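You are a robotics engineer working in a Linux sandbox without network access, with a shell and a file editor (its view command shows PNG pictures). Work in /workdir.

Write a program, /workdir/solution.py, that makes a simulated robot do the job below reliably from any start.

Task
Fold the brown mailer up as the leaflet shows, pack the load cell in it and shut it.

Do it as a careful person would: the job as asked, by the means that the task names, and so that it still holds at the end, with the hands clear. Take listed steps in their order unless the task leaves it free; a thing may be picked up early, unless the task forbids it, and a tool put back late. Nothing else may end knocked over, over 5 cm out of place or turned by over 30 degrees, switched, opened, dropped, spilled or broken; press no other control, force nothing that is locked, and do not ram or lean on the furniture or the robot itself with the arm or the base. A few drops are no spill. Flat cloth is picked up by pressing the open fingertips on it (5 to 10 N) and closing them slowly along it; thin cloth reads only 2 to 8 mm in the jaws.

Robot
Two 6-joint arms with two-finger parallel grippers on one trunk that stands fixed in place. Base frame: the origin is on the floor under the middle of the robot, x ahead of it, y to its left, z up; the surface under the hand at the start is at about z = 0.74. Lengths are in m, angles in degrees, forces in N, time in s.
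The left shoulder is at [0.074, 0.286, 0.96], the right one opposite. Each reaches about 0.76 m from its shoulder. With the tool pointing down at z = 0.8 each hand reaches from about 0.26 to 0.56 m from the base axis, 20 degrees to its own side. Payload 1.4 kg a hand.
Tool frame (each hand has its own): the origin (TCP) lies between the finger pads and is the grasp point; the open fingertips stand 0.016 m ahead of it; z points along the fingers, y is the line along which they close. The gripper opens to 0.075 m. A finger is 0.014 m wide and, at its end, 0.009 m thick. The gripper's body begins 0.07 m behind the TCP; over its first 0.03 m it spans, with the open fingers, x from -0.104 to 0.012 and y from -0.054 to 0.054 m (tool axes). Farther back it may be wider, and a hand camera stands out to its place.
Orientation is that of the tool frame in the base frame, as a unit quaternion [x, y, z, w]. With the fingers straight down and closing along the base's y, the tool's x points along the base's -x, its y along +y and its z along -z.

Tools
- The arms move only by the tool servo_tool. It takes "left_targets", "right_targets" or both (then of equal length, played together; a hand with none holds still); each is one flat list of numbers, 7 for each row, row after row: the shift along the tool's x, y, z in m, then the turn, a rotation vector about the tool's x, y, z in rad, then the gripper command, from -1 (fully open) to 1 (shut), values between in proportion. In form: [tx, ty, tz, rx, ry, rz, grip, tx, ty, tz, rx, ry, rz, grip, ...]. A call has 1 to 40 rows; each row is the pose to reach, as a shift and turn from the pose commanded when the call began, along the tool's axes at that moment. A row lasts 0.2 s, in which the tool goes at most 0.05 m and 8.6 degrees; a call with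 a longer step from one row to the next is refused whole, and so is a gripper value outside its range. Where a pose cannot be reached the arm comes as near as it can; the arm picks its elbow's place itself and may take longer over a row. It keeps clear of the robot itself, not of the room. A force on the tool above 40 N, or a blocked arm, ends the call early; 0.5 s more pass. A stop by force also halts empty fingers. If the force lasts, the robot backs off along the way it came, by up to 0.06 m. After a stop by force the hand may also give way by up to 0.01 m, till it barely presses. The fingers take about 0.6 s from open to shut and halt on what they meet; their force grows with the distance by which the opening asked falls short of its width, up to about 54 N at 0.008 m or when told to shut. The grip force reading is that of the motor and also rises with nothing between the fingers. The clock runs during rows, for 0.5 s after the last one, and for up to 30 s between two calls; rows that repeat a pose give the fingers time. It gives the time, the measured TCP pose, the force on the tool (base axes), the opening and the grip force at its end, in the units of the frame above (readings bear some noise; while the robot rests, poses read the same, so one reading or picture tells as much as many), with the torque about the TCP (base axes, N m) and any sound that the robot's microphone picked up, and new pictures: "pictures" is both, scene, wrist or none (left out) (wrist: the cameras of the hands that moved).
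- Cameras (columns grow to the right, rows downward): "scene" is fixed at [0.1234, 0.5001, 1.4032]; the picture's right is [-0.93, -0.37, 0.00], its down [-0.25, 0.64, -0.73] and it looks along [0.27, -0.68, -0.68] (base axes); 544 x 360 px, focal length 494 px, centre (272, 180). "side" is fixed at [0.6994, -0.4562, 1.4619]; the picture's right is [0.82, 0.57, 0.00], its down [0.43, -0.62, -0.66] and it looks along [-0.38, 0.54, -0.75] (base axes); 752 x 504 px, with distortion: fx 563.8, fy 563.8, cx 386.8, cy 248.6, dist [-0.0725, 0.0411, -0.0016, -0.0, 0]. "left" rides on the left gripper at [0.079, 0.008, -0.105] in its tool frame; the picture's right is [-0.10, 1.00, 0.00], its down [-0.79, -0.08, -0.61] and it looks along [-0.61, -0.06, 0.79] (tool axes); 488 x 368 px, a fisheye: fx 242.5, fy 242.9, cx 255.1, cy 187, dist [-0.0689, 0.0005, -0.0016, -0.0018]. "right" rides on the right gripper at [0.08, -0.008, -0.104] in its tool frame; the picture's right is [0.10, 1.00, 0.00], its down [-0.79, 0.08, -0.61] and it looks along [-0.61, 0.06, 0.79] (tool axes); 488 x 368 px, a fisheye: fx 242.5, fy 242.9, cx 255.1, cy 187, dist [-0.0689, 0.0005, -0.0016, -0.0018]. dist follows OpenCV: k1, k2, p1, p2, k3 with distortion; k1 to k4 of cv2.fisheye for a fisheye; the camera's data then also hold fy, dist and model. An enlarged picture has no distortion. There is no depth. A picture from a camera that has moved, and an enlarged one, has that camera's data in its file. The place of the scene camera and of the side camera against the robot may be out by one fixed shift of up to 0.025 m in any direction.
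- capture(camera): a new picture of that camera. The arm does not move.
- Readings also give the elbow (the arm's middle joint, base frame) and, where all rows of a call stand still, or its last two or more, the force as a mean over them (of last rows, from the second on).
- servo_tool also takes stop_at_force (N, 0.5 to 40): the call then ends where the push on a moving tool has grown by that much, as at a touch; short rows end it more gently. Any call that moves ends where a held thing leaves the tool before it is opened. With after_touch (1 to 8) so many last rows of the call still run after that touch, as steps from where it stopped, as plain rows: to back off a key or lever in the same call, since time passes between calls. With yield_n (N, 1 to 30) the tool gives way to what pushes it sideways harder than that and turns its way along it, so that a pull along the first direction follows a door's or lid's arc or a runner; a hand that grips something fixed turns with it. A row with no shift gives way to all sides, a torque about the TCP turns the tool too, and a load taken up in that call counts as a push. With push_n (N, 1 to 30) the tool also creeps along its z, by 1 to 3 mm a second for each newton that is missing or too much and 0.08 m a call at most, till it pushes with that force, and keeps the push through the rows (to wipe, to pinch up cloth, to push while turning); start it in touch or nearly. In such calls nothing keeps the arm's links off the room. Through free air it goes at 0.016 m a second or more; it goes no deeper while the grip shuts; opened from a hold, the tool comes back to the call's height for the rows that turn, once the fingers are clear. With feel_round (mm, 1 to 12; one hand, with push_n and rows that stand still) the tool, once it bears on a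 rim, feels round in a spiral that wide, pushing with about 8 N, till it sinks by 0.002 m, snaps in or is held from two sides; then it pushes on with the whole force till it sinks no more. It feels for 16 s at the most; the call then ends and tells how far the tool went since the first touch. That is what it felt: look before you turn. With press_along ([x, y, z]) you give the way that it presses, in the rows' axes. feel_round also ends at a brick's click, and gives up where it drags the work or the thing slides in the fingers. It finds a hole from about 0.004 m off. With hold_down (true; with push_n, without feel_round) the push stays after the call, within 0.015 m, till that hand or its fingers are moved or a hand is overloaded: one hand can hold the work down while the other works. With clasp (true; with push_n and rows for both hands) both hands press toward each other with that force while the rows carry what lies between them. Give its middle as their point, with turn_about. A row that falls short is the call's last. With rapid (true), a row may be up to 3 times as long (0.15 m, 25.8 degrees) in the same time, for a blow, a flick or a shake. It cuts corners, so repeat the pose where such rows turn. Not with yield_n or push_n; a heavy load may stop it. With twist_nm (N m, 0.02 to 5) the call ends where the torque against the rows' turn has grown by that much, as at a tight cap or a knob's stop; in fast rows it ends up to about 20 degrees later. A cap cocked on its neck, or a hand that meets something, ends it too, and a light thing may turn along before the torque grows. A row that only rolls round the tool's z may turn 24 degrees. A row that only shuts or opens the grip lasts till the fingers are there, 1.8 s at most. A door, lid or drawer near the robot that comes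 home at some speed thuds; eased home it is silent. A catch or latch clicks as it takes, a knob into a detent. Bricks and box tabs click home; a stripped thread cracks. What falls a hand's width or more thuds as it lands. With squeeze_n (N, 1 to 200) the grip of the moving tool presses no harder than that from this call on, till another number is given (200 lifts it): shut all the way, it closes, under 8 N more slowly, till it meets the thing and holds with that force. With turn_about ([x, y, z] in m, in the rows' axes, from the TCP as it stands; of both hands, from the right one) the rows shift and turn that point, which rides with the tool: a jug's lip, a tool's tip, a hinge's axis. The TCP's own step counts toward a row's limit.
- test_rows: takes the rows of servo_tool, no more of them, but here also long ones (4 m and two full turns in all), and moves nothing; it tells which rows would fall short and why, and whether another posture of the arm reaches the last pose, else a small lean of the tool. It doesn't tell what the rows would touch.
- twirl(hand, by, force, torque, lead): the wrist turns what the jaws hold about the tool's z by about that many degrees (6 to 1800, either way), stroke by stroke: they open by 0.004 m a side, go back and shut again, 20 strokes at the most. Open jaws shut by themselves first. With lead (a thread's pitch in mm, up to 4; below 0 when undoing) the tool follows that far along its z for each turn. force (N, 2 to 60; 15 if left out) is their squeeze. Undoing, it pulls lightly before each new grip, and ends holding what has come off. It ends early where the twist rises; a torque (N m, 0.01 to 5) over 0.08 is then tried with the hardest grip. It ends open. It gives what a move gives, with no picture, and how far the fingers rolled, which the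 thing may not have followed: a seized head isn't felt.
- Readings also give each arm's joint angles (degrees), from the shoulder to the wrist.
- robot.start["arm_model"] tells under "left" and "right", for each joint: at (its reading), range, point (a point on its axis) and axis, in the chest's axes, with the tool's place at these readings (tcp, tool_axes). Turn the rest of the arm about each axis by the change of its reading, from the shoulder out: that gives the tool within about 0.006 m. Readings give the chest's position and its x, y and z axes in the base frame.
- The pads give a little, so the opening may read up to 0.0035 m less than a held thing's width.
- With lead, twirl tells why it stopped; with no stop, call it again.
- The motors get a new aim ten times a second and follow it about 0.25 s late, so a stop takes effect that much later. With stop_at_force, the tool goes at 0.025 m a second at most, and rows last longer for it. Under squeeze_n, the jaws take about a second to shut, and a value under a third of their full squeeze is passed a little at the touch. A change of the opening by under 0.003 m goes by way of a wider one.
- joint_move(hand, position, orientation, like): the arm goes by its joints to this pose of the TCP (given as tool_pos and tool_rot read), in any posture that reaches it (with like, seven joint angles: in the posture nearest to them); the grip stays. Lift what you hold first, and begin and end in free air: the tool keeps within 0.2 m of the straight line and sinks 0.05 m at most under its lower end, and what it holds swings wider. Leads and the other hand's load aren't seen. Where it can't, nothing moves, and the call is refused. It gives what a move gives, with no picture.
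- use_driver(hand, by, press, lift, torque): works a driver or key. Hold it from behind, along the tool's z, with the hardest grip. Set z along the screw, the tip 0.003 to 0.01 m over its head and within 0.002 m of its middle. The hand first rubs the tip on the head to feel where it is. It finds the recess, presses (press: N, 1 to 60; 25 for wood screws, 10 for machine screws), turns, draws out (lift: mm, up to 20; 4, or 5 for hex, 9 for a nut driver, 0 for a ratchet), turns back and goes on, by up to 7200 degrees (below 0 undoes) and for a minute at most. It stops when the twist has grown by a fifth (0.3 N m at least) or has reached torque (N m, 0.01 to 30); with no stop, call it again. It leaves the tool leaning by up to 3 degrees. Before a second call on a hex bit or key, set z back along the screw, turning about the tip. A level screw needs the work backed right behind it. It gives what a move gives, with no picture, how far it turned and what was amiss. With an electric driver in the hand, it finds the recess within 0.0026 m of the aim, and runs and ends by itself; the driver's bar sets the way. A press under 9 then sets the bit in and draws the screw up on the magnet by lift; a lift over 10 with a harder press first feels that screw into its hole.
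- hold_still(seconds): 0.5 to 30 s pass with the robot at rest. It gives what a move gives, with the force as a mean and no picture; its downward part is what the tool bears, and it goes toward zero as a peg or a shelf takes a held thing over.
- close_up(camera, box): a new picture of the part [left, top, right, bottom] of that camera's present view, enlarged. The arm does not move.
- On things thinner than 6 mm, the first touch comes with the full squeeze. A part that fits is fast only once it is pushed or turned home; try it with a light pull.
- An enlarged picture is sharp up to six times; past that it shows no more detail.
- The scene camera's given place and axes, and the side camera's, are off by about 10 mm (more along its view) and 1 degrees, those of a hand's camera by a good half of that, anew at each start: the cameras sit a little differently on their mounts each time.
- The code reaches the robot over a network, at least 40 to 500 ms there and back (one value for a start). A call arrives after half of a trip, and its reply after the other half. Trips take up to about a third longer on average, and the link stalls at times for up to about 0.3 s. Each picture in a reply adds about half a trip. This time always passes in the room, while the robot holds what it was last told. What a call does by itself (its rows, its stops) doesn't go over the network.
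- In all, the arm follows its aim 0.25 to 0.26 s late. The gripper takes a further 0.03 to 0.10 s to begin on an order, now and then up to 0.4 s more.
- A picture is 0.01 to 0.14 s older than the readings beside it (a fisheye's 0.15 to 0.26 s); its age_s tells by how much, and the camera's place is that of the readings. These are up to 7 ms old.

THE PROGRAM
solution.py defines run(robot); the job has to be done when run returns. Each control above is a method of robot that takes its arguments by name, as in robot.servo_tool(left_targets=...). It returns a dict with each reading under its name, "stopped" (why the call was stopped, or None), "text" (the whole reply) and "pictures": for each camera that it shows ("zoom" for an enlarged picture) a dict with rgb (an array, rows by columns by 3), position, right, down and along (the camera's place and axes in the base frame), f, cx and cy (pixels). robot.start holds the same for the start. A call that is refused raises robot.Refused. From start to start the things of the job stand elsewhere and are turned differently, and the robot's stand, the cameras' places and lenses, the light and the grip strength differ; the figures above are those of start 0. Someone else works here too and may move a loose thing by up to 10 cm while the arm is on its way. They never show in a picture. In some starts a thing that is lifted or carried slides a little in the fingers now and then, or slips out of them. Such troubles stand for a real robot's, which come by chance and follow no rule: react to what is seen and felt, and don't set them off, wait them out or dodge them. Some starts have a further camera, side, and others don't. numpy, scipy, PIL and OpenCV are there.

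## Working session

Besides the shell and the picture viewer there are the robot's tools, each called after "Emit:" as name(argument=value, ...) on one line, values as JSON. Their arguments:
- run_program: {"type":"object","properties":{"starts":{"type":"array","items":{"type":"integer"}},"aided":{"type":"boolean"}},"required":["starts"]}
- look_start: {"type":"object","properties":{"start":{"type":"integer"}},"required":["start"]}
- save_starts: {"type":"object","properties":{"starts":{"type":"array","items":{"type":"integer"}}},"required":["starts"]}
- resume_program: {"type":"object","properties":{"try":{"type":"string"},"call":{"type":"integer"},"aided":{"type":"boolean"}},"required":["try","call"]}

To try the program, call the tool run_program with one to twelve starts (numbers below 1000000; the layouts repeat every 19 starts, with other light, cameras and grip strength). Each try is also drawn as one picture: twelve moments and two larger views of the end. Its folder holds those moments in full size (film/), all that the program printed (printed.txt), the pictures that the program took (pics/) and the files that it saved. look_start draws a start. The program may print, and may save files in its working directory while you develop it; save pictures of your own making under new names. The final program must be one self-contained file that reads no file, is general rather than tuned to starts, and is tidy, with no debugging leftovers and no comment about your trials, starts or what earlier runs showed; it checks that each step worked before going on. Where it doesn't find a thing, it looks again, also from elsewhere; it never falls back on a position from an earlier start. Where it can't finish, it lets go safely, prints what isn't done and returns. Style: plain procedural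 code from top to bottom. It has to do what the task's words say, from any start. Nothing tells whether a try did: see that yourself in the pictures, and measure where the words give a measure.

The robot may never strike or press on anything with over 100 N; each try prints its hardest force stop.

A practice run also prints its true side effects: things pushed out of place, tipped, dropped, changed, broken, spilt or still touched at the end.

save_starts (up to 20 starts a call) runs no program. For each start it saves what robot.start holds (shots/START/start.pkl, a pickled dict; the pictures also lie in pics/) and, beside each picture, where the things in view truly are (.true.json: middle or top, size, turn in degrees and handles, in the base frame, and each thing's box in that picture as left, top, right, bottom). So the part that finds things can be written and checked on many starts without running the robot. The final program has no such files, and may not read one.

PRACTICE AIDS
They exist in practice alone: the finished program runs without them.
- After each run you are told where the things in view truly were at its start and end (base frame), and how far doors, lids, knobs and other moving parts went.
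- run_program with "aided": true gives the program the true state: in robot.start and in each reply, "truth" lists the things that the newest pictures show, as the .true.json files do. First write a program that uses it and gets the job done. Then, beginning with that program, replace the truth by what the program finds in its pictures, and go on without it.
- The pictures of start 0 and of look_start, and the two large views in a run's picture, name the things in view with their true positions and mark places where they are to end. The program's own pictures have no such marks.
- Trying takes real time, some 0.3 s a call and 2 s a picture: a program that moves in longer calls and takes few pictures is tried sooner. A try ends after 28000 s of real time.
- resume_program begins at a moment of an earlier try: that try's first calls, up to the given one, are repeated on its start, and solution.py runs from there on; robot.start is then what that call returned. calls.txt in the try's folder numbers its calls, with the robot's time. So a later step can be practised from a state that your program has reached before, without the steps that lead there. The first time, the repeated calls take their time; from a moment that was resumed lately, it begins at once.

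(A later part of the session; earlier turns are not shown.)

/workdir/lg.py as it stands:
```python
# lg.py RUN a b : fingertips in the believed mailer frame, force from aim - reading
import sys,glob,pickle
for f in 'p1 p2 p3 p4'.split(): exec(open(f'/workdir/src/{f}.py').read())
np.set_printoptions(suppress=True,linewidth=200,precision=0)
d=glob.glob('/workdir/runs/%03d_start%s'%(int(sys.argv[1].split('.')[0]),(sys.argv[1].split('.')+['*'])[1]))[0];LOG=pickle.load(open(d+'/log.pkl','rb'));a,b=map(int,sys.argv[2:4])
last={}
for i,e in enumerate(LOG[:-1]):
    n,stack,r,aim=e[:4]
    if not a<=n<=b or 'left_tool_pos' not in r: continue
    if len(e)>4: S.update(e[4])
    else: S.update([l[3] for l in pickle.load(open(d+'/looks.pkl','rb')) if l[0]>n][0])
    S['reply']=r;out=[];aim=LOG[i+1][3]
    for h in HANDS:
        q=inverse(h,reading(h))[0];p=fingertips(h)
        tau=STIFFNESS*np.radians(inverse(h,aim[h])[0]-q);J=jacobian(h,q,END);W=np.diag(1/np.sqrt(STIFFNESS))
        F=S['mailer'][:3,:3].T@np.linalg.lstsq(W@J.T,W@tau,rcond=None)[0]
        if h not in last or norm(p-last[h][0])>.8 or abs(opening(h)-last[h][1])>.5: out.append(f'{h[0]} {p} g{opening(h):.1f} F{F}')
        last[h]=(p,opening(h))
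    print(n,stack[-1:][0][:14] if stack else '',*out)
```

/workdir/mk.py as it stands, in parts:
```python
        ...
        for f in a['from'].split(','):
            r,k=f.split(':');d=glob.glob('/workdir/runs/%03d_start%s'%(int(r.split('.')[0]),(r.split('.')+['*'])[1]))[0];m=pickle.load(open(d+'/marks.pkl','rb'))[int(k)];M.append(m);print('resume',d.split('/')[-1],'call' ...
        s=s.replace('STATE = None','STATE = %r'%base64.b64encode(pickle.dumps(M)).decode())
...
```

```bash
cd /workdir; for s in 0 12; do echo "--- $s"; sed -n '/== 9/,$p' runs/078_start$s/out.txt | cut -c1-230; done
```

```text
--- 0
== 9 roll the left side wall over call 226 t 585.0 
  228 look r [429  45 -88] [-4.6 -0.1  0. ] front=98/89 back=65/66 q 0.85
  238 look l [433  43 -88] [-2.3 -3.6 -0.2] front=88/90 back=67/66 q 0.86
    241 right_back_wall:1556 l[ -7  21 160] g0.0 | flap=2 frontearR=86 front=92 outerR=43 backearR=87 lid=9 back=93 frontearL=75 backearL=85 | [435  47 743] -88.0 2
    243 right_back_wall:1557 l[ -9 140 143] g0.0 | frontearR=84 front=90 outerR=43 backearR=86 back=63 frontearL=75 backearL=85 | [435  47 741] -88.0 0
    245 right_back_wall:1558 l[-26 137 175] g0.0 | frontearR=84 front=90 outerR=43 backearR=86 back=63 frontearL=75 backearL=85 | [435  47 741] -88.0 0
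  247 look l [432  44 -88] [-2.7 -3.4 -0.2] front=86/90 back=66/63 q 0.85
  ! 260 ['seat_tab'] heard click
  266 look l [432  41 -87] [-2.4 -3.4 -0.5] front=84/89 back=65/64 outerL=91/89 topL=88/80 innerL=101/99 q 0.87
== 10 roll the right side wall over call 266 t 673.1 
  268 look l [431  41 -88] [-2.5 -3.5 -0.5] front=86/89 back=65/64 q 0.88
  278 look r [432  44 -88] [-1.6  0.3 -0.6] front=89/89 back=66/64 q 0.98
  ! 287 ['seat_tab'] heard click
  293 look r [434  46 -88] [-0.9 -0.8 -1.2] front=87/89 back=66/64 outerR=95/89 topR=87/81 innerR=100/98 q 0.96
== 11 pack the load cell call 293 t 740.2 
  299 look r [432  46 -88] [-2.7 -0.  -0.5] front=90/89 back=65/64 q 0.98
  299 disc False [-42.   5.] 0.00 [-152.7  245.2]
  301 disc False [ 5. 27.] 0.51 [ -0.8 -22.6]
  303 disc True [2. 1.] 0.86 [-1. -9.]
  306 disc True [1. 1.] 0.59 [ 0. -8.]
  315 look r [433  45 -88] [-1.5 -1.  -0.6] front=91/89 back=64/64 q 0.95
  315 disc True [-5.  1.] 0.93 [ 0.5 -5.8]
== 12 shut the lid call 315 t 800.2 
  318 look l [432  43 -88] [-2.9 -2.9 -0.6] front=90/89 back=64/64 q 0.92
    321 shut_lid:1755 l[-117   82   88] g36.0 | backearL=89 topL=80 outerL=89 innerL=99 frontearL=89 back=64 front=89 | [435  46 741] -87.0 0
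    323 shut_lid:1755 l[-47  81  81] g36.0 | backearL=89 back=64 topL=80 innerL=99 outerL=89 frontearL=89 backearR=89 front=89 topR=81 | [435  46 741] -87.0 0
    325 shut_lid:1755 l[-46  81  81] g1.9 | lid=3 backearL=89 back=63 topL=80 innerL=99 outerL=89 frontearL=89 backearR=89 front=89 topR=81 | [436  45 741] -86.0 0
    327 shut_lid:1755 l[-48  83  80] g1.9 | lid=3 backearL=89 back=63 topL=80 innerL=99 outerL=89 frontearL=89 backearR=89 front=89 topR=81 | [436  45 741] -86.0 0
  329 look r [433  45 -87] [-2.7 -0.2 -0.8] front=89/-99 back=64/63 q 1.00
    332 shut_lid:1755 r[124 104  82] g0.0 | lid=2 backearL=89 back=63 topL=80 innerL=99 outerL=89 backearR=89 topR=81 frontearL=89 outerR=89 | [436  45 741] -86.0 0
    334 shut_lid:1755 r[48 79 78] g38.6 | wingR=136 lid=3 backearR=89 backearL=89 back=62 topR=81 topL=80 innerR=98 outerR=89 innerL=99 outerL=89 | [433  45 741] -87.0 0
    336 shut_lid:1755 r[30 73 83] g20.0 | wingR=159 lid=3 backearR=89 backearL=89 back=62 topR=81 topL=80 innerR=98 outerR=89 innerL=99 outerL=89 | [432  46 741] -87.0 0
    338 shut_lid:1755 r[40 77 84] g5.8 | wingR=172 lid=3 backearR=89 backearL=89 back=62 topR=81 topL=80 innerR=98 outerR=89 innerL=99 outerL=89 | [431  42 741] -87.0 0
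    340 shut_lid:1755 l[-41  78  81] g1.9 | wingR=172 lid=3 backearR=89 backearL=89 back=62 topR=81 topL=80 innerR=98 outerR=89 innerL=99 outerL=89 | [431  41 741] -87.0 0
    342 shut_lid:1755 l[-41  81  82] g36.3 | wingR=172 lid=3 backearR=89 backearL=89 back=62 topR=81 topL=80 innerR=98 outerR=89 innerL=99 outerL=89 | [434  39 741] -88.0 0
    344 shut_lid:1755 l[-149   82  136] g36.3 | wingR=172 lid=3 backearR=89 back=62 topR=81 innerR=98 outerR=89 frontearR=89 backearL=89 topL=80 front=89 | [434  38 742] -88.0 0
    346 shut_lid:1755 r[46 82 79] g5.3 | wingR=172 lid=4 backearR=89 back=60 topR=81 innerR=98 outerR=89 frontearR=89 backearL=89 topL=80 front=89 | [434  39 741] -88.0 0
  348 look l [432  36 -89] [-2.5 -3.  -0.8] front=90/89 back=63/60 wingR=170/172 q 0.91
    351 shut_lid:1755 l[-126  108   81] g0.0 | wingR=172 lid=4 backearR=89 back=60 topR=81 innerR=98 outerR=89 backearL=89 frontearR=89 topL=80 outerL=89 | [434  39 741] -89.0 0
    353 shut_lid:1755 l[-51  85  81] g38.2 | wingR=172 wingL=126 lid=5 backearR=89 backearL=89 back=59 topR=81 topL=80 innerR=98 outerR=89 innerL=99 outerL=89 | [434  38 741] -89.0 0
    355 shut_lid:1755 l[-35  79  83] g20.6 | wingR=172 wingL=151 lid=5 backearR=89 backearL=89 back=59 topL=80 topR=81 innerR=98 innerL=99 outerR=89 outerL=89 | [434  38 741] -89.0 0
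    357 shut_lid:1755 l[-40  84  81] g6.1 | wingR=172 wingL=172 lid=5 backearR=89 backearL=89 back=59 topR=81 topL=80 innerR=98 outerR=89 innerL=99 outerL=89 | [433  37 742] -88.0 0
    359 shut_lid:1755 l[-47  67  89] g51.7 | wingR=172 wingL=95 lid=5 backearL=89 backearR=89 back=59 topL=80 topR=81 innerL=99 outerL=89 innerR=98 outerR=89 | [433  37 741] -88.0 0
    361 shut_lid:1755 l[-115   68   90] g51.7 | wingR=172 lid=5 wingL=95 backearR=89 back=59 topR=81 backearL=89 innerR=98 topL=80 outerR=89 outerL=89 innerL=99 | [433  37 741] -88.0 0
    363 shut_lid:1755 l[-147   69  140] g51.7 | wingR=172 lid=5 backearR=89 back=59 topR=81 innerR=98 outerR=89 wingL=95 frontearR=89 backearL=89 topL=80 front=89 | [433  37 741] -88.0 0
  365 look l [431  34 -89] [-2.2 -3.1 -0.9] front=89/89 back=64/59 wingL=92/95 q 0.91
    368 fold_flap:1723 l[-74 112 137] g36.4 | wingR=172 lid=5 backearR=89 wingL=95 back=59 topR=81 innerR=98 outerR=89 frontearR=89 backearL=89 topL=80 front=89 | [433  37 741] -89.0 0
    370 fold_flap:1724 l[ -7 115 125] g36.4 | wingR=172 lid=5 backearR=89 wingL=95 back=59 topR=81 innerR=98 outerR=89 frontearR=89 backearL=89 topL=80 front=89 | [433  37 741] -89.0 0
    372 fold_flap:1725 l[ -6 107 130] g3.9 | wingR=172 flap=15 lid=9 backearR=89 wingL=95 back=57 topR=81 innerR=98 outerR=89 frontearR=89 backearL=89 topL=80 front=89 | [431  35 743] -87.0 1
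    374 fold_flap:1726 l[ -3 100 129] g2.1 | wingR=172 flap=64 lid=17 wingL=95 backearR=89 back=57 topR=81 innerR=98 outerR=89 backearL=89 frontearR=89 topL=80 innerL=99 | [431  31 751] -83.0 8
    376 fold_flap:1727 l[  2 107 134] g2.3 | wingR=172 flap=31 lid=10 wingL=95 backearR=89 back=57 topR=81 innerR=98 outerR=89 frontearR=89 backearL=89 topL=80 front=89 | [438  34 746] -87.0 4
    378 fold_flap:1729 l[ -6 108 129] g36.3 | wingR=172 flap=21 lid=8 wingL=95 backearR=89 back=57 topR=81 innerR=98 outerR=89 frontearR=89 backearL=89 topL=80 front=89 | [439  34 742] -90.0 0
    380 fold_flap:1730 l[-37 100 183] g36.3 | wingR=172 lid=8 backearR=89 flap=21 back=57 topR=81 innerR=98 outerR=89 wingL=95 frontearR=89 backearL=89 topL=80 front=89 | [439  34 741] -90.0 0
  382 look l [437  31 -90] [-2.1 -3.1  0. ] front=87/89 back=62/57 flap=35/21 q 0.89
    385 fold_flap:1742 l[ -9 138 153] g0.0 | wingR=172 flap=21 lid=8 backearR=89 back=57 topR=81 innerR=98 wingL=95 outerR=89 frontearR=89 backearL=89 topL=80 front=89 | [439  34 741] -90.0 0
    387 fold_flap:1746 l[ -8 127 149] g10.1 r[32 86 77] g5.2 | wingR=172 flap=27 lid=7 backearR=89 back=57 topR=81 wingL=95 innerR=98 outerR=89 frontearR=89 backearL=89 topL=80 front=89 | [439  34 741] -90.0 0
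    389 fold_flap:1746 l[-10 126 151] g29.1 r[33 86 77] g5.3 | wingR=172 flap=32 lid=8 backearR=89 back=57 topR=81 wingL=95 innerR=98 outerR=89 frontearR=89 backearL=89 topL=80 front=89 | [438  33 741] -89.0 0
    391 fold_flap:1746 l[-10 130 149] g43.4 r[32 85 77] g5.7 | wingR=172 flap=34 lid=8 backearR=89 back=57 topR=81 innerR=98 wingL=95 outerR=89 frontearR=89 backearL=89 topL=80 front=89 | [437  33 742] -88.0 0
    393 fold_flap:1746 l[-10 132 145] g43.2 r[32 86 77] g5.7 | wingR=172 flap=34 lid=8 backearR=89 back=57 topR=81 wingL=95 innerR=98 outerR=89 frontearR=89 backearL=89 topL=80 front=89 | [437  33 742] -88.0 1
    395 fold_flap:1746 l[ -9 132 142] g41.4 r[31 85 77] g5.7 | wingR=172 flap=33 lid=9 backearR=89 back=57 topR=81 wingL=95 innerR=98 outerR=89 frontearR=89 backearL=89 topL=80 front=89 | [437  33 742] -88.0 1
    397 fold_flap:1748 l[ -8 133 144] g36.1 r[30 84 77] g6.0 | wingR=172 flap=30 lid=7 backearR=89 back=57 topR=81 wingL=95 innerR=98 outerR=89 frontearR=89 backearL=89 topL=80 front=89 | [436  33 741] -88.0 0
    399 shut_lid:1757 r[30 78 80] g6.0 | wingR=172 flap=29 lid=5 backearR=89 back=57 topR=81 wingL=95 innerR=98 outerR=89 frontearR=89 backearL=89 topL=80 front=89 | [430  32 741] -88.0 0
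    401 shut_lid:1758 r[30 64 87] g51.8 | wingR=104 flap=36 lid=5 backearR=89 back=57 topR=81 innerR=98 wingL=95 outerR=89 frontearR=89 backearL=89 front=89 topL=80 | [430  32 741] -88.0 0
    403 shut_lid:1758 r[99 66 93] g51.8 | flap=36 wingR=104 backearR=89 lid=6 topR=81 wingL=95 outerR=89 innerR=98 frontearR=89 back=57 backearL=89 topL=80 | [430  32 741] -88.0 0
    405 shut_lid:1758 r[129  68 142] g51.8 | flap=36 lid=6 wingL=95 wingR=104 backearR=89 topR=81 back=57 outerR=89 innerR=98 backearL=89 frontearR=89 topL=80 | [430  32 741] -88.0 0
    408 shut_lid:1765 l[ -1  78 145] g26.7 | flap=54 lid=13 wingL=95 wingR=104 back=63 backearL=89 topL=80 backearR=89 topR=81 innerL=99 outerL=89 innerR=98 outerR=89 | [422  33 741] -93.0 0
    410 shut_lid:1765 l[ -4  27 134] g26.8 | flap=75 lid=28 wingL=95 wingR=104 topL=80 back=73 backearL=89 topR=81 innerL=99 outerL=89 backearR=89 frontearL=89 front=89 | [422  33 741] -93.0 0
    412 shut_lid:1765 l[ -7 -28  89] g31.0 | flap=49 lid=77 wingL=95 topL=80 front=89 wingR=103 innerL=99 frontearL=89 outerL=89 back=74 topR=81 backearL=89 innerR=98 | [422  33 741] -93.0 0
    414 shut_lid:1765 l[ -7 -41  63] g32.1 | flap=43 lid=95 front=88 topL=80 wingL=95 frontearL=89 innerL=99 outerL=89 wingR=103 topR=81 backearL=89 back=74 innerR=98 | [423  33 741] -93.0 0
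    416 shut_lid:1765 l[ -7 -39  61] g37.2 | flap=39 lid=96 front=88 topL=80 wingL=95 frontearL=89 innerL=99 outerL=89 wingR=103 topR=81 backearL=89 back=74 innerR=98 | [425  32 741] -93.0 0
    418 shut_lid:1770 l[ -5 -50  66] g59.4 | flap=37 lid=94 front=88 topL=80 wingL=95 frontearL=89 innerL=99 outerL=89 wingR=103 topR=81 frontearR=89 innerR=98 backearL=89 | [425  32 741] -92.0 0
    420 shut_lid:1771 l[ -5 -53  53] g59.9 | flap=3 front=88 lid=104 topL=80 frontearL=89 innerL=99 wingL=95 outerL=89 topR=81 wingR=103 frontearR=89 innerR=98 back=74 | [425  32 741] -92.0 0
    422 shut_lid:1773 l[-30 -49 122] g59.9 | flap=23 wingL=95 lid=62 topL=80 frontearL=89 front=88 innerL=99 outerL=89 wingR=103 backearL=89 topR=81 back=74 innerR=98 | [424  33 741] -92.0 0
  424 look l [427  30 -93] [ 2.8 -3.3 -0.8] front=83/88 back=81/74 lid=55/62 flap=77/23 wingL=86/95 wingR=95/103 q 0.87
>> 424 Trying to shut the lid: the lid does not stay shut.
  432 look l [426  30 -93] [ 2.4 -3.  -1. ] front=82/88 back=81/74 flap=78/23 q 0.84
    435 shut_lid:1755 l[-114   27   89] g35.6 | wingL=95 topL=80 backearL=89 outerL=89 innerL=99 frontearL=89 lid=62 flap=23 back=74 front=88 wingR=103 | [424  33 741] -92.0 0
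    437 shut_lid:1755 l[-47  24  77] g35.6 | wingL=112 topL=80 backearL=89 innerL=99 outerL=89 frontearL=89 lid=62 flap=23 back=74 front=88 wingR=103 topR=81 innerR=98 | [428  23 741] -96.0 0
    439 shut_lid:1755 l[-46  29  81] g2.2 | wingL=172 topL=80 backearL=89 innerL=99 outerL=89 lid=62 frontearL=89 flap=10 back=74 front=88 wingR=103 topR=81 innerR=98 | [432  20 741] -94.0 0
    441 shut_lid:1755 l[-46  27  78] g1.9 | wingL=172 topL=80 backearL=89 innerL=99 outerL=89 lid=64 frontearL=89 flap=5 back=73 front=88 wingR=103 topR=81 innerR=98 | [432  20 741] -94.0 0
  443 look r [430  21 -95] [-2.3  0.6 -0.5] front=86/88 back=74/73 flap=73/5 wingL=85/172 q 0.92
    446 shut_lid:1755 r[122  48 101] g0.0 | wingL=172 topL=80 backearL=89 innerL=99 outerL=89 lid=65 frontearL=89 flap=5 wingR=103 topR=81 backearR=89 back=73 outerR=89 | [432  20 741] -94.0 0
    448 shut_lid:1755 r[43 35 84] g38.0 | wingR=158 wingL=172 topL=80 topR=81 backearR=89 lid=65 backearL=89 innerL=98 outerL=89 innerR=98 outerR=89 frontearL=89 frontearR=89 | [434  20 742] -93.0 0
    450 shut_lid:1755 r[39 32 78] g20.5 | wingR=161 wingL=172 topL=80 topR=81 backearR=89 innerR=98 lid=67 backearL=89 outerR=89 innerL=98 outerL=89 frontearL=89 frontearR=89 | [437  22 742] -92.0 1
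    452 shut_lid:1755 r[45 31 78] g6.3 | wingR=172 wingL=172 topR=81 topL=80 backearR=89 innerR=98 backearL=89 lid=64 outerR=89 innerL=98 outerL=89 frontearR=89 frontearL=89 | [435  23 741] -92.0 0
    454 shut_lid:1755 l[-59  27  81] g2.2 | wingR=172 wingL=172 topR=81 topL=80 backearR=89 innerR=98 lid=62 backearL=89 outerR=89 innerL=98 outerL=89 frontearR=89 frontearL=89 | [434  23 741] -93.0 0
    456 shut_lid:1755 l[-58  26  81] g36.1 | wingR=172 wingL=109 topL=80 topR=81 backearR=89 backearL=89 innerL=98 lid=58 outerL=89 innerR=98 outerR=89 frontearL=89 frontearR=89 | [435  24 743] -94.0 1
    458 shut_lid:1755 l[-164   18  132] g36.1 | wingR=172 topR=81 backearR=89 lid=58 innerR=98 outerR=89 frontearR=89 flap=17 back=72 front=88 wingL=103 topL=80 innerL=98 | [435  24 743] -95.0 1
    460 shut_lid:1755 r[47 35 80] g4.0 | wingR=172 topR=81 backearR=89 lid=58 innerR=98 outerR=89 frontearR=89 flap=17 back=71 front=88 wingL=103 topL=80 backearL=89 | [436  25 743] -95.0 1
  462 look l [434  21 -96] [-2.2 -3.4 -1.3] front=89/88 back=71/71 flap=59/17 wingL=87/103 wingR=170/172 q 0.95
    465 shut_lid:1755 l[-123   60  104] g0.0 | wingR=172 topR=81 backearR=89 lid=59 innerR=98 outerR=89 frontearR=89 flap=17 back=71 wingL=103 topL=80 backearL=89 front=88 | [436  24 743] -95.0 1
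CRASH     reply = note(S['robot'].servo_tool(pictures='none', **targets, **options))
                 ~~~~~~~~~~~~~~~~~~~~~^^^^^^^^^^^^^^^^^^^^^^^^^^^^^^^^^^^^^^^
  File "solution.py", line 1892, in call
    if MARKS and N[0] - MARKS[max(MARKS)][1] > BUDGET: raise RuntimeError('budget')
                                                       ^^^^^^^^^^^^^^^^^^^^^^^^^^^^
RuntimeError: budget

--- 12
== 9 roll the left side wall over call 204 t 464.9 
  206 look r [436  81 -90] [-1.4  8.6  0.5] front=90/88 back=67/67 q 0.98
  216 look l [438  78 -89] [-1.1  4.3  0.8] front=87/88 back=68/67 q 0.93
    219 right_back_wall:1556 l[ -8  21 160] g0.0 | flap=2 frontearR=83 front=89 outerR=41 backearR=87 lid=10 back=93 frontearL=74 backearL=85 | [439  74 742] -90.0 1
    221 right_back_wall:1557 l[-10 138 145] g0.0 | frontearR=83 front=89 outerR=41 backearR=85 back=63 frontearL=74 backearL=85 | [439  74 742] -90.0 0
    223 right_back_wall:1558 l[-23 138 187] g0.0 | frontearR=83 front=89 outerR=41 backearR=85 back=63 frontearL=74 backearL=85 | [439  74 742] -90.0 0
  225 look l [437  78 -89] [-1.6  4.4  0.9] front=87/89 back=65/63 q 0.93
  ! 234 ['seat_tab'] stopped stopped in row 4 (left hand): the held thing left the tool; the commanded pose is now the measured one
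  ! 241 ['seat_tab'] heard click
  247 look l [439  75 -89] [-1.5  3.3  0.4] front=87/88 back=63/64 outerL=68/89 topL=7/80 innerL=2/99 q 0.87
  269 look l [438  77 -88] [-1.   4.3  0.6] front=88/88 back=65/64 outerL=90/89 topL=82/82 innerL=98/97 q 0.91
== 10 roll the right side wall over call 269 t 591.4 
  271 look l [438  77 -88] [-2.4  3.9  0.6] front=88/88 back=65/64 q 0.94
  281 look r [439  80 -90] [-2.2  6.9  0.5] front=85/88 back=67/64 q 0.98
  ! 287 ['seat_tab'] stopped stopped in row 4 (right hand): the held thing left the tool; the commanded pose is now the measured one
  ! 293 ['seat_tab'] heard click
  299 look r [442  79 -89] [-1.   6.9  0.9] front=85/89 back=64/64 outerR=93/89 topR=88/81 innerR=99/98 q 0.99
== 11 pack the load cell call 299 t 653.1 
  305 look r [441  78 -88] [-3.2  6.8  1. ] front=90/89 back=63/64 q 0.95
  305 disc False [-42. -27.] 0.00 [-167.2  236.9]
  307 disc True [ 0. -1.] 0.77 [-1.7  0.6]
  310 disc True [1. 0.] 0.69 [-0.7  0.6]
  319 look r [442  76 -88] [-2.2  5.2  0.9] front=89/88 back=63/64 q 0.95
  319 disc True [-4.  2.] 0.89 [-5.2  1.3]
== 12 shut the lid call 319 t 700.7 
  322 look l [442  75 -88] [-2.2  3.9  0.7] front=88/88 back=64/64 q 0.97
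    325 shut_lid:1755 l[-115   81   88] g36.0 | backearL=89 topL=82 outerL=89 innerL=97 frontearL=89 back=64 front=88 backearR=89 topR=81 | [444  71 741] -89.0 0
    327 shut_lid:1755 l[-47  84  79] g36.0 | backearL=89 back=64 topL=82 innerL=97 outerL=89 frontearL=89 backearR=89 front=88 topR=81 | [444  71 741] -89.0 0
    329 shut_lid:1755 l[-46  81  77] g2.2 | lid=3 backearL=89 back=63 topL=82 innerL=97 outerL=89 frontearL=89 backearR=89 front=88 topR=81 | [449  68 742] -87.0 1
    331 shut_lid:1755 l[-46  80  73] g2.2 | lid=4 backearL=89 back=63 topL=82 innerL=97 outerL=89 frontearL=89 backearR=89 front=88 topR=81 | [448  66 741] -87.0 0
  333 look r [445  72 -86] [-3.1  5.8  1.4] front=89/88 back=63/63 q 0.96
    336 shut_lid:1755 r[126 104  82] g0.0 | lid=4 backearL=89 back=62 topL=82 innerL=97 outerL=89 backearR=89 frontearL=89 topR=81 outerR=89 | [448  66 741] -87.0 0
    338 shut_lid:1755 r[49 79 77] g38.4 | wingR=132 lid=4 backearL=89 backearR=89 back=62 topL=82 topR=81 innerL=97 innerR=98 outerL=89 outerR=89 | [445  67 741] -87.0 0
    340 shut_lid:1755 r[29 71 83] g20.4 | wingR=153 lid=5 backearL=89 backearR=89 back=62 topR=81 topL=82 innerR=98 innerL=97 outerL=89 outerR=89 | [445  67 741] -87.0 0
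    342 shut_lid:1755 r[38 76 81] g5.2 | wingR=172 lid=4 backearL=89 backearR=89 back=62 topL=82 topR=81 innerL=97 outerL=89 innerR=98 outerR=89 | [443  64 741] -88.0 0
    344 shut_lid:1755 l[-44  77  75] g2.2 | wingR=172 lid=4 backearL=89 backearR=89 back=62 topL=82 topR=81 innerL=97 outerL=89 innerR=98 outerR=89 | [444  64 742] -88.0 0
    346 shut_lid:1755 l[-45  79  79] g36.5 | wingR=172 lid=4 backearL=89 backearR=89 back=62 topL=82 topR=81 innerL=97 outerL=89 innerR=98 outerR=89 | [448  60 742] -88.0 0
    348 shut_lid:1755 l[-153   85  133] g36.5 | wingR=172 lid=4 backearR=89 back=62 topR=81 innerR=98 outerR=89 frontearR=89 backearL=89 topL=82 front=87 | [448  60 741] -88.0 0
    350 shut_lid:1755 r[45 81 77] g5.2 | wingR=172 lid=4 backearR=89 back=61 topR=81 innerR=98 outerR=89 frontearR=89 backearL=89 topL=82 front=87 | [448  60 741] -89.0 0
  352 look l [447  64 -88] [-1.1  3.8  1.1] front=85/87 back=62/61 wingR=170/172 q 0.97
    355 shut_lid:1755 l[-124  104   81] g0.1 | wingR=172 lid=4 backearR=89 back=61 topR=81 innerR=98 outerR=89 backearL=89 frontearR=89 topL=82 outerL=89 | [448  60 741] -89.0 0
    357 shut_lid:1755 l[-47  85  83] g38.0 | wingR=172 wingL=135 lid=5 backearR=89 backearL=89 back=60 topR=81 topL=82 innerR=98 outerR=89 innerL=97 outerL=89 | [448  58 741] -89.0 0
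    359 shut_lid:1755 l[-33  78  86] g20.2 | wingR=172 wingL=153 lid=5 backearR=89 backearL=89 back=60 topR=81 topL=82 innerR=98 innerL=97 outerR=89 outerL=89 | [448  58 741] -89.0 0
    361 shut_lid:1755 l[-39  81  83] g6.4 | wingR=172 wingL=172 lid=8 backearR=89 backearL=89 back=59 topR=81 topL=82 innerR=98 outerR=89 innerL=97 outerL=89 | [446  57 742] -87.0 0
    363 shut_lid:1755 l[-44  63  86] g51.5 | wingR=172 wingL=93 lid=7 backearL=89 backearR=89 back=59 topL=82 topR=81 innerL=97 outerL=89 innerR=98 outerR=89 | [447  57 741] -88.0 0
    365 shut_lid:1755 l[-117   66   89] g51.5 | wingR=172 lid=7 wingL=93 backearR=89 back=59 backearL=89 topR=81 innerR=98 topL=82 outerR=89 outerL=89 innerL=97 | [446  57 741] -88.0 0
    367 shut_lid:1755 l[-146   67  139] g51.5 | wingR=172 lid=7 backearR=89 back=59 topR=81 innerR=98 outerR=89 wingL=93 frontearR=89 backearL=89 topL=82 front=86 | [446  57 741] -88.0 0
  369 look l [445  61 -87] [-0.7  4.3  0.7] front=86/86 back=62/59 wingL=97/93 q 0.96
>> 369 Trying to shut the lid: the left hand cannot reach.
  380 look l [447  62 -86] [-1.9  3.8  0.6] front=86/86 back=57/58 wingR=170/104 q 0.96
    383 shut_lid:1755 l[-116   90   84] g35.4 | wingL=93 backearL=89 topL=82 outerL=89 innerL=97 frontearL=89 back=58 wingR=104 front=86 backearR=89 topR=81 | [449  58 741] -87.0 0
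    385 shut_lid:1755 l[-48  94  78] g35.4 | wingL=112 backearL=89 topL=82 back=58 innerL=97 outerL=89 frontearL=89 wingR=104 backearR=89 front=86 topR=81 | [444  53 741] -94.0 0
    387 shut_lid:1755 l[-46  93  77] g0.0 | wingL=99 backearL=89 topL=82 outerL=89 innerL=97 back=57 frontearL=89 wingR=104 backearR=89 front=86 topR=81 | [443  51 741] -97.0 0
>> 387 Trying to shut the lid: the left hand missed the lid.
  395 look l [441  53 -96] [-1.7  2.2  0.6] front=84/86 back=55/57 wingR=171/104 q 0.92
>> 395 Trying to shut the lid: the left hand cannot reach.
  403 look l [441  54 -97] [-2.   3.1  0.3] front=86/86 back=56/57 wingR=171/104 q 0.89
>> 403 Trying to shut the lid: the left hand cannot reach.
FAILED 12
```

```bash
cd /workdir; python3 lg.py 78.0 382 400; ls runs/078_start0 | head -80 | tr '\n' ' '; cat sheet.py; for d in runs/07[3-8]*; do echo $d $(stat -c %y $d/out.txt | cut -c12-19) $(wc -l < $d/calls.txt) $(tail -1 $d/calls.txt | cut -c1-60); done
```

```text
383 fold_flap l [-11. 134. 196.] g0.0 F[ 0.  1. -1.] r [32. 85. 77.] g5.3 F[-0.  0. -6.]
384 fold_flap l [ -9. 138. 153.] g0.0 F[ 0.  0. -1.]
386 fold_flap l [ -8. 127. 149.] g10.1 F[-1. -4.  1.] r [32. 86. 77.] g5.2 F[-0.  1. -6.]
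388 fold_flap l [-10. 126. 151.] g29.1 F[ 1. -5. -1.]
390 fold_flap l [-10. 130. 149.] g43.4 F[ 1. -5. -3.]
392 fold_flap l [-10. 132. 145.] g43.2 F[ 1. -5. -5.]
394 fold_flap l [ -9. 132. 142.] g41.4 F[ 2. -3. -7.] r [31. 85. 77.] g5.7 F[ 0.  0. -6.]
396 fold_flap l [ -8. 133. 144.] g36.1 F[ 2. -2. -3.] r [30. 84. 77.] g6.0 F[ 1. -1. -6.]
398 shut_lid l [ -8. 131. 142.] g36.2 F[ 2. -2. -3.] r [30. 78. 80.] g6.0 F[-0.  1.  0.]
400 leave_wing l [ -7. 126. 142.] g36.3 F[ 2. -1. -3.] r [30. 64. 87.] g51.8 F[ 0. -0.  1.]
calls.txt film film.png log.pkl look058.jpg look066.jpg look069.jpg look078.jpg look087.jpg look096.jpg look105.jpg look108.jpg look118.jpg look121.jpg look144.jpg look147.jpg look157.jpg look160.jpg look170.jpg look173.jpg look180.jpg look190.jpg look192.jpg look202.jpg look212.jpg look214.jpg look226.jpg look228.jpg look238.jpg look247.jpg look266.jpg look268.jpg look278.jpg look293.jpg look299.jpg look315.jpg look318.jpg look329.jpg look348.jpg look365.jpg look382.jpg look424.jpg look432.jpg look443.jpg look462.jpg looks.pkl marks.pkl out.txt pics printed.txt solution.py tr241.jpg tr243.jpg tr245.jpg tr321.jpg tr323.jpg tr325.jpg tr327.jpg tr332.jpg tr334.jpg tr336.jpg tr338.jpg tr340.jpg tr342.jpg tr344.jpg tr346.jpg tr351.jpg tr353.jpg tr355.jpg tr357.jpg tr359.jpg tr361.jpg tr363.jpg tr368.jpg tr370.jpg tr372.jpg tr374.jpg tr376.jpg tr378.jpg tr380.jpg import cv2,glob,numpy as np,sys,os
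# usage: sheet.py out cols width files...
out,cols,w=sys.argv[1],int(sys.argv[2]),int(sys.argv[3]); fs=sys.argv[4:]
ims=[]
h=None
for f in fs:
    im=cv2.imread(f)
    if h is None: h=int(im.shape[0]*w/im.shape[1])
    im=cv2.resize(im,(w,h),interpolation=cv2.INTER_AREA)
    g=float(os.environ.get('G',0.75)); im=(255*(im/255.)**g).astype(np.uint8)
    cv2.putText(im,os.path.basename(f)[:-4],(4,16),0,0.5,(0,255,255),1); ims.append(im)
while len(ims)%cols: ims.append(np.zeros_like(ims[0]))
cv2.imwrite(out,np.vstack([np.hstack(ims[i:i+cols]) for i in range(0,len(ims),cols)]))
runs/073_start0 15:39:08 421 421 1033.5 s servo_tool
runs/073_start10 15:36:29 457 457 864.0 s servo_tool
runs/073_start12 15:36:14 472 472 891.4 s servo_tool
runs/073_start3 15:15:50 92 92 177.5 s servo_tool
runs/073_start5 15:36:22 409 409 911.9 s servo_tool
runs/073_start7 15:18:00 140 140 274.4 s servo_tool
runs/074_start10 16:32:05 104 104 192.9 s servo_tool
runs/075_start0 16:50:14 45 45 95.5 s capture
runs/075_start10 16:50:01 45 45 79.6 s capture
runs/075_start12 16:50:28 45 45 81.2 s capture
runs/075_start3 16:50:26 45 45 78.4 s capture
runs/075_start5 17:14:52 596 596 1108.2 s servo_tool
runs/075_start7 16:50:08 45 45 88.9 s capture
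runs/076_start0 17:55:01 473 473 1225.9 s servo_tool
runs/076_start10 17:43:57 408 408 865.1 s servo_tool
runs/076_start12 17:41:03 294 294 668.3 s servo_tool
runs/076_start5 17:44:05 327 327 771.8 s servo_tool
runs/076_start7 17:38:30 293 293 687.8 s servo_tool
runs/077_start5 18:12:52 215 215 500.4 s servo_tool
runs/078_start0 18:42:15 466 466 1052.3 s servo_tool
runs/078_start10 18:36:47 407 407 863.8 s servo_tool
runs/078_start12 18:37:00 408 408 840.6 s servo_tool
runs/078_start5 18:36:03 402 402 874.0 s servo_tool
```

```bash
cd /workdir/runs/078_start0; python3 - <<'E'
import cv2,numpy as np
fs=[368,372,374,380,385,389,393,397,408,410,412,422]
ims=[]
for f in fs:
    im=cv2.imread(f'tr{f}.jpg'); 
    print(im.shape) if f==368 else 0
    im=im[90:370,220:540]; im=cv2.resize(im,(400,350),interpolation=cv2.INTER_CUBIC); im=(255*(im/255.)**.75).astype(np.uint8)
    cv2.putText(im,str(f),(4,16),0,0.6,(0,255,255),1); ims.append(im)
cv2.imwrite('/tmp/s.jpg',np.vstack([np.hstack(ims[i:i+4]) for i in range(0,12,4)]))
E
```

```text
(360, 544, 3)
```

View /tmp/s.jpg

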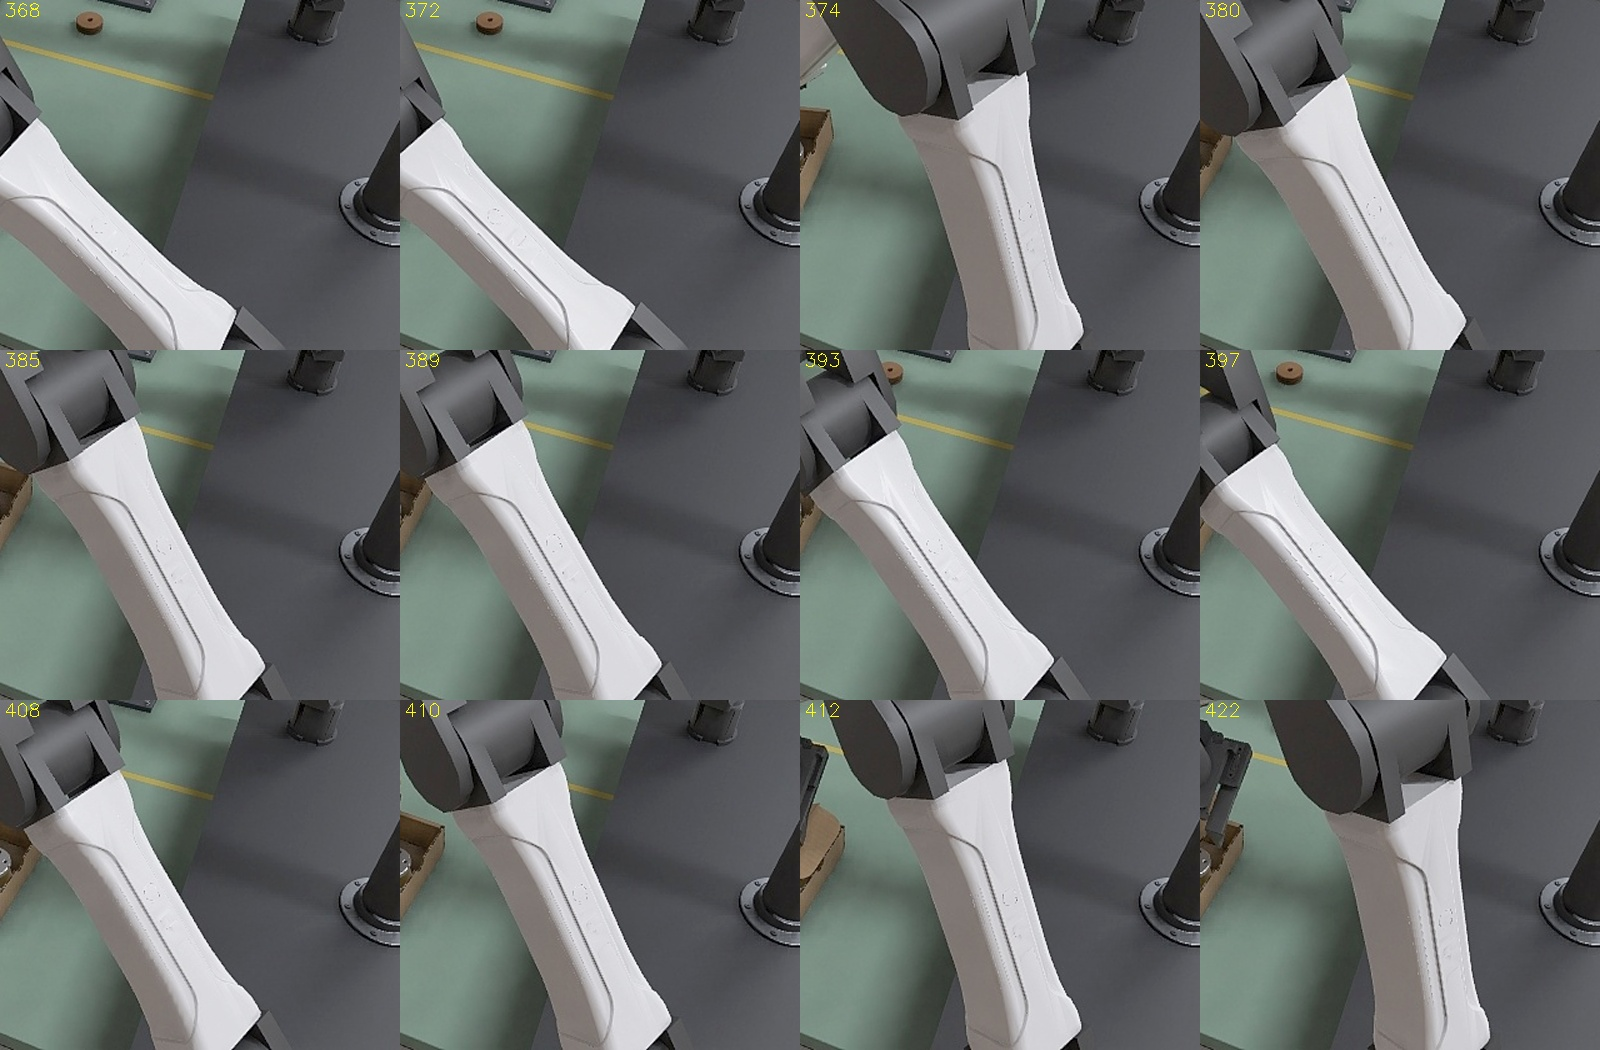

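```bash
cd /workdir; cat > crop.py <<'E'
# crop.py RUN.START x0 y0 x1 y1 cols n1 n2 ... -> /tmp/s.jpg
import cv2,numpy as np,sys,glob
d=glob.glob('/workdir/runs/%03d_start%s'%(int(sys.argv[1].split('.')[0]),(sys.argv[1].split('.')+['*'])[1]))[0]
x0,y0,x1,y1,cols=map(int,sys.argv[2:7]);ims=[]
for f in sys.argv[7:]:
    im=cv2.imread(f'{d}/tr{int(f):03d}.jpg')[y0:y1,x0:x1]; im=cv2.resize(im,(360,int(360*(y1-y0)/(x1-x0))),interpolation=cv2.INTER_CUBIC); im=(255*(im/255.)**.7).astype(np.uint8)
    cv2.putText(im,str(f),(4,16),0,0.6,(0,255,255),1); ims.append(im)
while len(ims)%cols: ims.append(ims[0]*0)
cv2.imwrite('/tmp/s.jpg',np.vstack([np.hstack(ims[i:i+cols]) for i in range(0,len(ims),cols)]))
E
python3 crop.py 78.0 90 110 270 290 4 372 374 385 389 393 397 408 410
```

```text
(no output)
```

View /tmp/s.jpg

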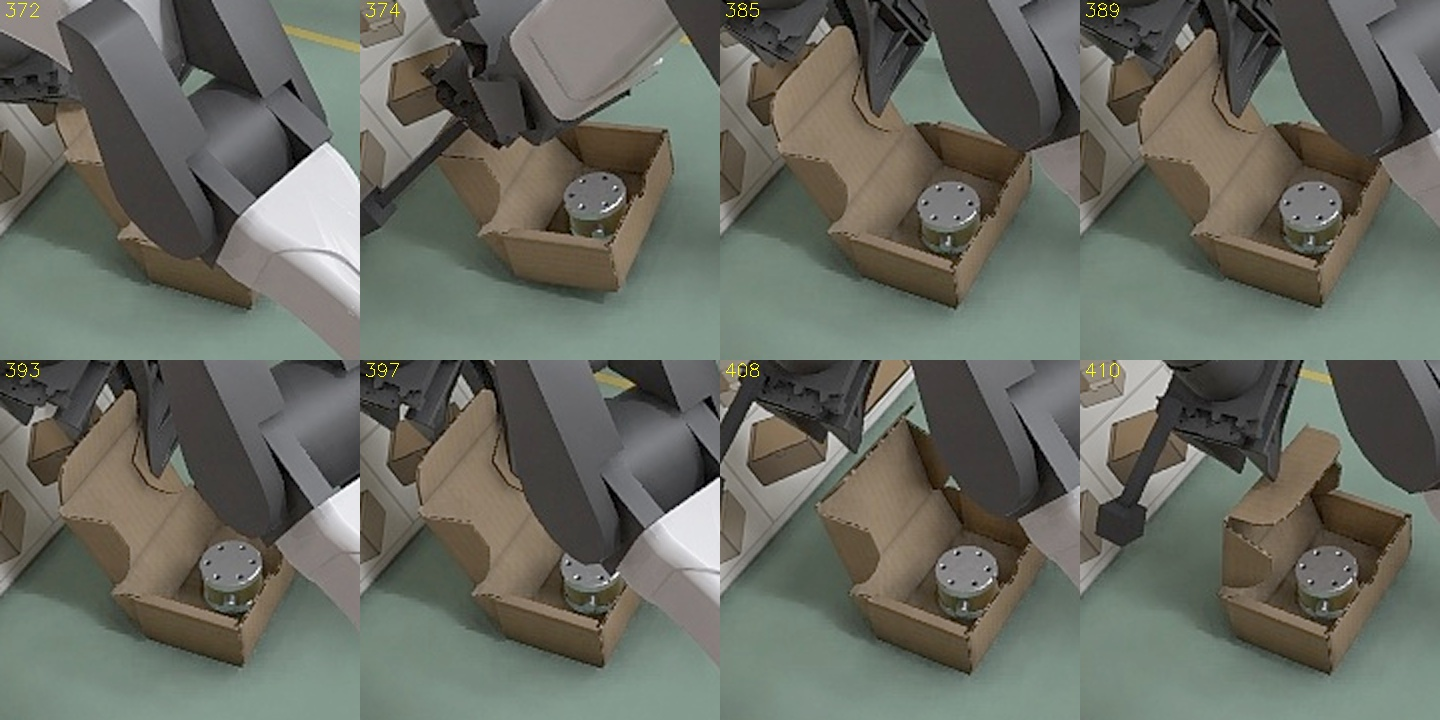

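```bash
cd /workdir; grep -l -E "flap=[0-9]{2,3}" runs/0[3-7]*/out.txt 2>/dev/null | while read f; do echo $f $(grep -o -E " flap=[0-9]+ " $f | tr -d ' ' | cut -d= -f2 | tr '\n' ' ' | cut -c1-150); done; cat dev/ld.py; cat dev/t6.py; ls dev
```

```text
runs/042_start10/out.txt
runs/045_start10/out.txt
runs/056_start10/out.txt
runs/057_start10/out.txt
runs/058_start10/out.txt
runs/059_start10/out.txt
runs/061_start10/out.txt
runs/062_start10/out.txt
runs/063_start10/out.txt
runs/073_start10/out.txt 72 39 24 23 22 28 32 34 29 28 25 26 27 46 46 56 45 43 41 37 37 21 30 30 30 30 30 30 30
runs/073_start12/out.txt 3 72 38 22 22 28 28 28 28 28 28
runs/078_start0/out.txt 2 15 64 31 21 21 21 27 32 34 34 33 30 29 36 36 36 54 75 49 43 39 37 3 23 23 23 10 5 5 17 17 17
import sys,glob,pickle,copy
for f in 'p1 p2 p3 p4'.split(): exec(compile(open(f'/workdir/src/{f}.py').read(),f,'exec'))
np.set_printoptions(suppress=True,linewidth=200,precision=0)
def rundir(r): return glob.glob('/workdir/runs/%03d_start%s'%(int(r.split('.')[0]),(r.split('.')+['*'])[1]))[0]
def fake(dx=0,dy=0):
    S.clear();S.update(angles=dict.fromkeys(PANELS,0),unsure={},holds={},offsets={h:np.zeros(6) for h in HANDS},area=dict(near=160+dx,far=620+dx,left=222+dy,tape=-250+dy));S['mailer']=bench()
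def card_points(angles,skip=()):
    P=[];F=panel_frames(angles)
    for i,(n,(_,_,_,o)) in enumerate(PANELS.items()):
        if n in skip: continue
        g=np.mgrid[-200:200:6,-100:230:6].reshape(2,-1).T
        ins=STENCILS[i][(g[:,1]+150)*2,(g[:,0]+200)*2]>0
        pts=np.r_[np.c_[g[ins],np.zeros(ins.sum())],FINE_RIM[0][FINE_RIM[2]==i]]
        P.append(apply(F[n],pts))
    return np.vstack(P)
def clear(k,P,first=2):
    T=inv(S['mailer'])@key_pose(k);m,h=hand_boxes(k['gap'])
    return box_distance(apply(inv(T),P),m[first:],h[first:])-1.4
def load_view(run,n):
    d=rundir(run);LOG=pickle.load(open(d+'/log.pkl','rb'));LK=pickle.load(open(d+'/looks.pkl','rb'))
    l=[x for x in LK if x[0]<=n][-1];S.clear();S.update({'maybe':(),**copy.deepcopy(l[3])})
    r=[e for e in LOG if e[0]==n][0][2];S['reply']=[e[2] for e in LOG if e[0]<=n and 'left_tool_pos' in e[2]][-1];pic=dict(r['pictures'][l[1]]);pic['rgb']=cv2.imdecode(np.frombuffer(pic['rgb'],np.uint8),1)
    return make_view(l[1],pic),pic['rgb'],l
def draw(view, rgb, frame, angles):
    im = (255 * (rgb[..., ::-1] / 255.) ** .75).astype(np.uint8).copy()
    F = placed_panels(inv(camera_pose(view)) @ frame, angles); P = place_points(F, FINE_RIM[0], FINE_RIM[2])
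    for u in project(view['lens'], P[first_hit(F, P, [0]) > .97]) * 16: cv2.circle(im, tuple(np.int32(u).tolist()), 10, (0, 0, 255), -1, cv2.LINE_AA, 4)
    return im
def log_view(LOG,n,hand=None):
    e=[e for e in LOG if e[0]==n][0];hand=hand or list(e[2]['pictures'])[0]
    S['reply']=[x[2] for x in LOG if x[0]<=n and 'left_tool_pos' in x[2]][-1];pic=dict(e[2]['pictures'][hand]);pic['rgb']=cv2.imdecode(np.frombuffer(pic['rgb'],np.uint8),1)
    return make_view(hand,pic),pic['rgb']
def bgr(rgb): return (255*(rgb[...,::-1]/255.)**.75).astype(np.uint8)
def g3(a): return np.dstack([np.uint8(np.clip(a,0,1)*255)]*3)
exec(open('/workdir/dev/ld.py').read())
def setup(hand,dy,back):
    fake(0,dy);S['area']['tape']=-250+dy;S['mailer']=bench();S['angles'].update(front=90,back=back)
    o=OTHER[hand];T=key_pose(wall_key(side_grasp(o),90));S['reply']={o+'_tool_pos':T[:3,3]/1000,o+'_tool_rot':Rotation.from_matrix(T[:3,:3]).as_quat(),o+'_opening':.002}
AS=np.r_[0,np.linspace(10,155,17)];C={}
for hand in HANDS:
  name='backear'+TAG[hand]
  for a in AS:
    A={'front':90,'back':84,name:a}
    C[hand,a]=card_points(A,[n for n in PANELS if n not in('wing'+TAG[hand],'lid','flap')]),card_points(A,[n for n in PANELS if n not in ('front','frontear'+TAG[hand],'outer'+TAG[hand],'inner'+TAG[hand])])[::2],card_points(A,[n for n in PANELS if n!=name])
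res=[]
for cam,t1,by in product(((-75,-90),(-75,-75),(-85,-85),(-75,-105),(-60,-75)),((10,60,-60),(10,46,-55),(10,60,-45),(0,40,-60)),(45,52,58)):
    V=[]
    for hand,dy in (('left',0),('left',200),('right',0),('right',200)):
        setup(hand,dy,84);name='backear'+TAG[hand];v=[]
        for a in AS:
            k=touch(name,SIDE[hand]*99,68,{**S['angles'],name:a},side_lean(hand,np.interp(a,[0,50],cam),np.interp(a,t1[:2],[0,t1[2]]),by),18*(a==0),1.5)
            P,Q,E=C[hand,a]
            v.append((clear(k,P,0) if dy==0 and hand=='left' else 99,clear(k,Q,0) if dy==0 and hand=='left' else 99,clear(k,E,2) if dy==0 and hand=='left' else 99,leeway(hand,k),between_arms(hand,key_pose(k),0)))
        V.append(v)
    m=np.min(V,0);res.append((min(m[:,0].min(),m[:,1].min()+3,m[:,3].min(),m[:,4].min()),cam,t1,by,m))
for r in sorted(res,key=lambda r:-r[0])[:7]: print(r[1:4],r[4].min(0),'wing',r[4][:,0].round().astype(int))
print([ (r[4].min(0),r[4][:,0]) for r in res][0])
a1.py
a10.py
a11.py
a12.py
a13.py
a14.py
a15.py
a16.py
a17.py
a18.py
a2.py
a3.py
a4.py
a5.py
a6.py
a7.py
a8.py
a9.py
base.py
cal.py
cal10.pkl
dry.py
dry2.py
e1.py
e10.py
e11.py
e12.py
e13.py
e14.py
e15.py
e16.py
e17.py
e18.py
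e19.py
e2.py
e20.py
e3.py
e4.py
e5.py
e6.py
e7.py
e8.py
e9.py
errs.py
fit.py
forces.py
geo.py
key.py
kin.py
kin0.py
ld.py
lib.py
mk.py
mov.py
over.py
s1.py
s2.py
s3.py
s4.py
s5.py
s6.py
s7.py
sub.py
t1.py
t2.py
t3.py
t4.py
t5.py
t6.py
t7.py
tr.py
vis.py
```

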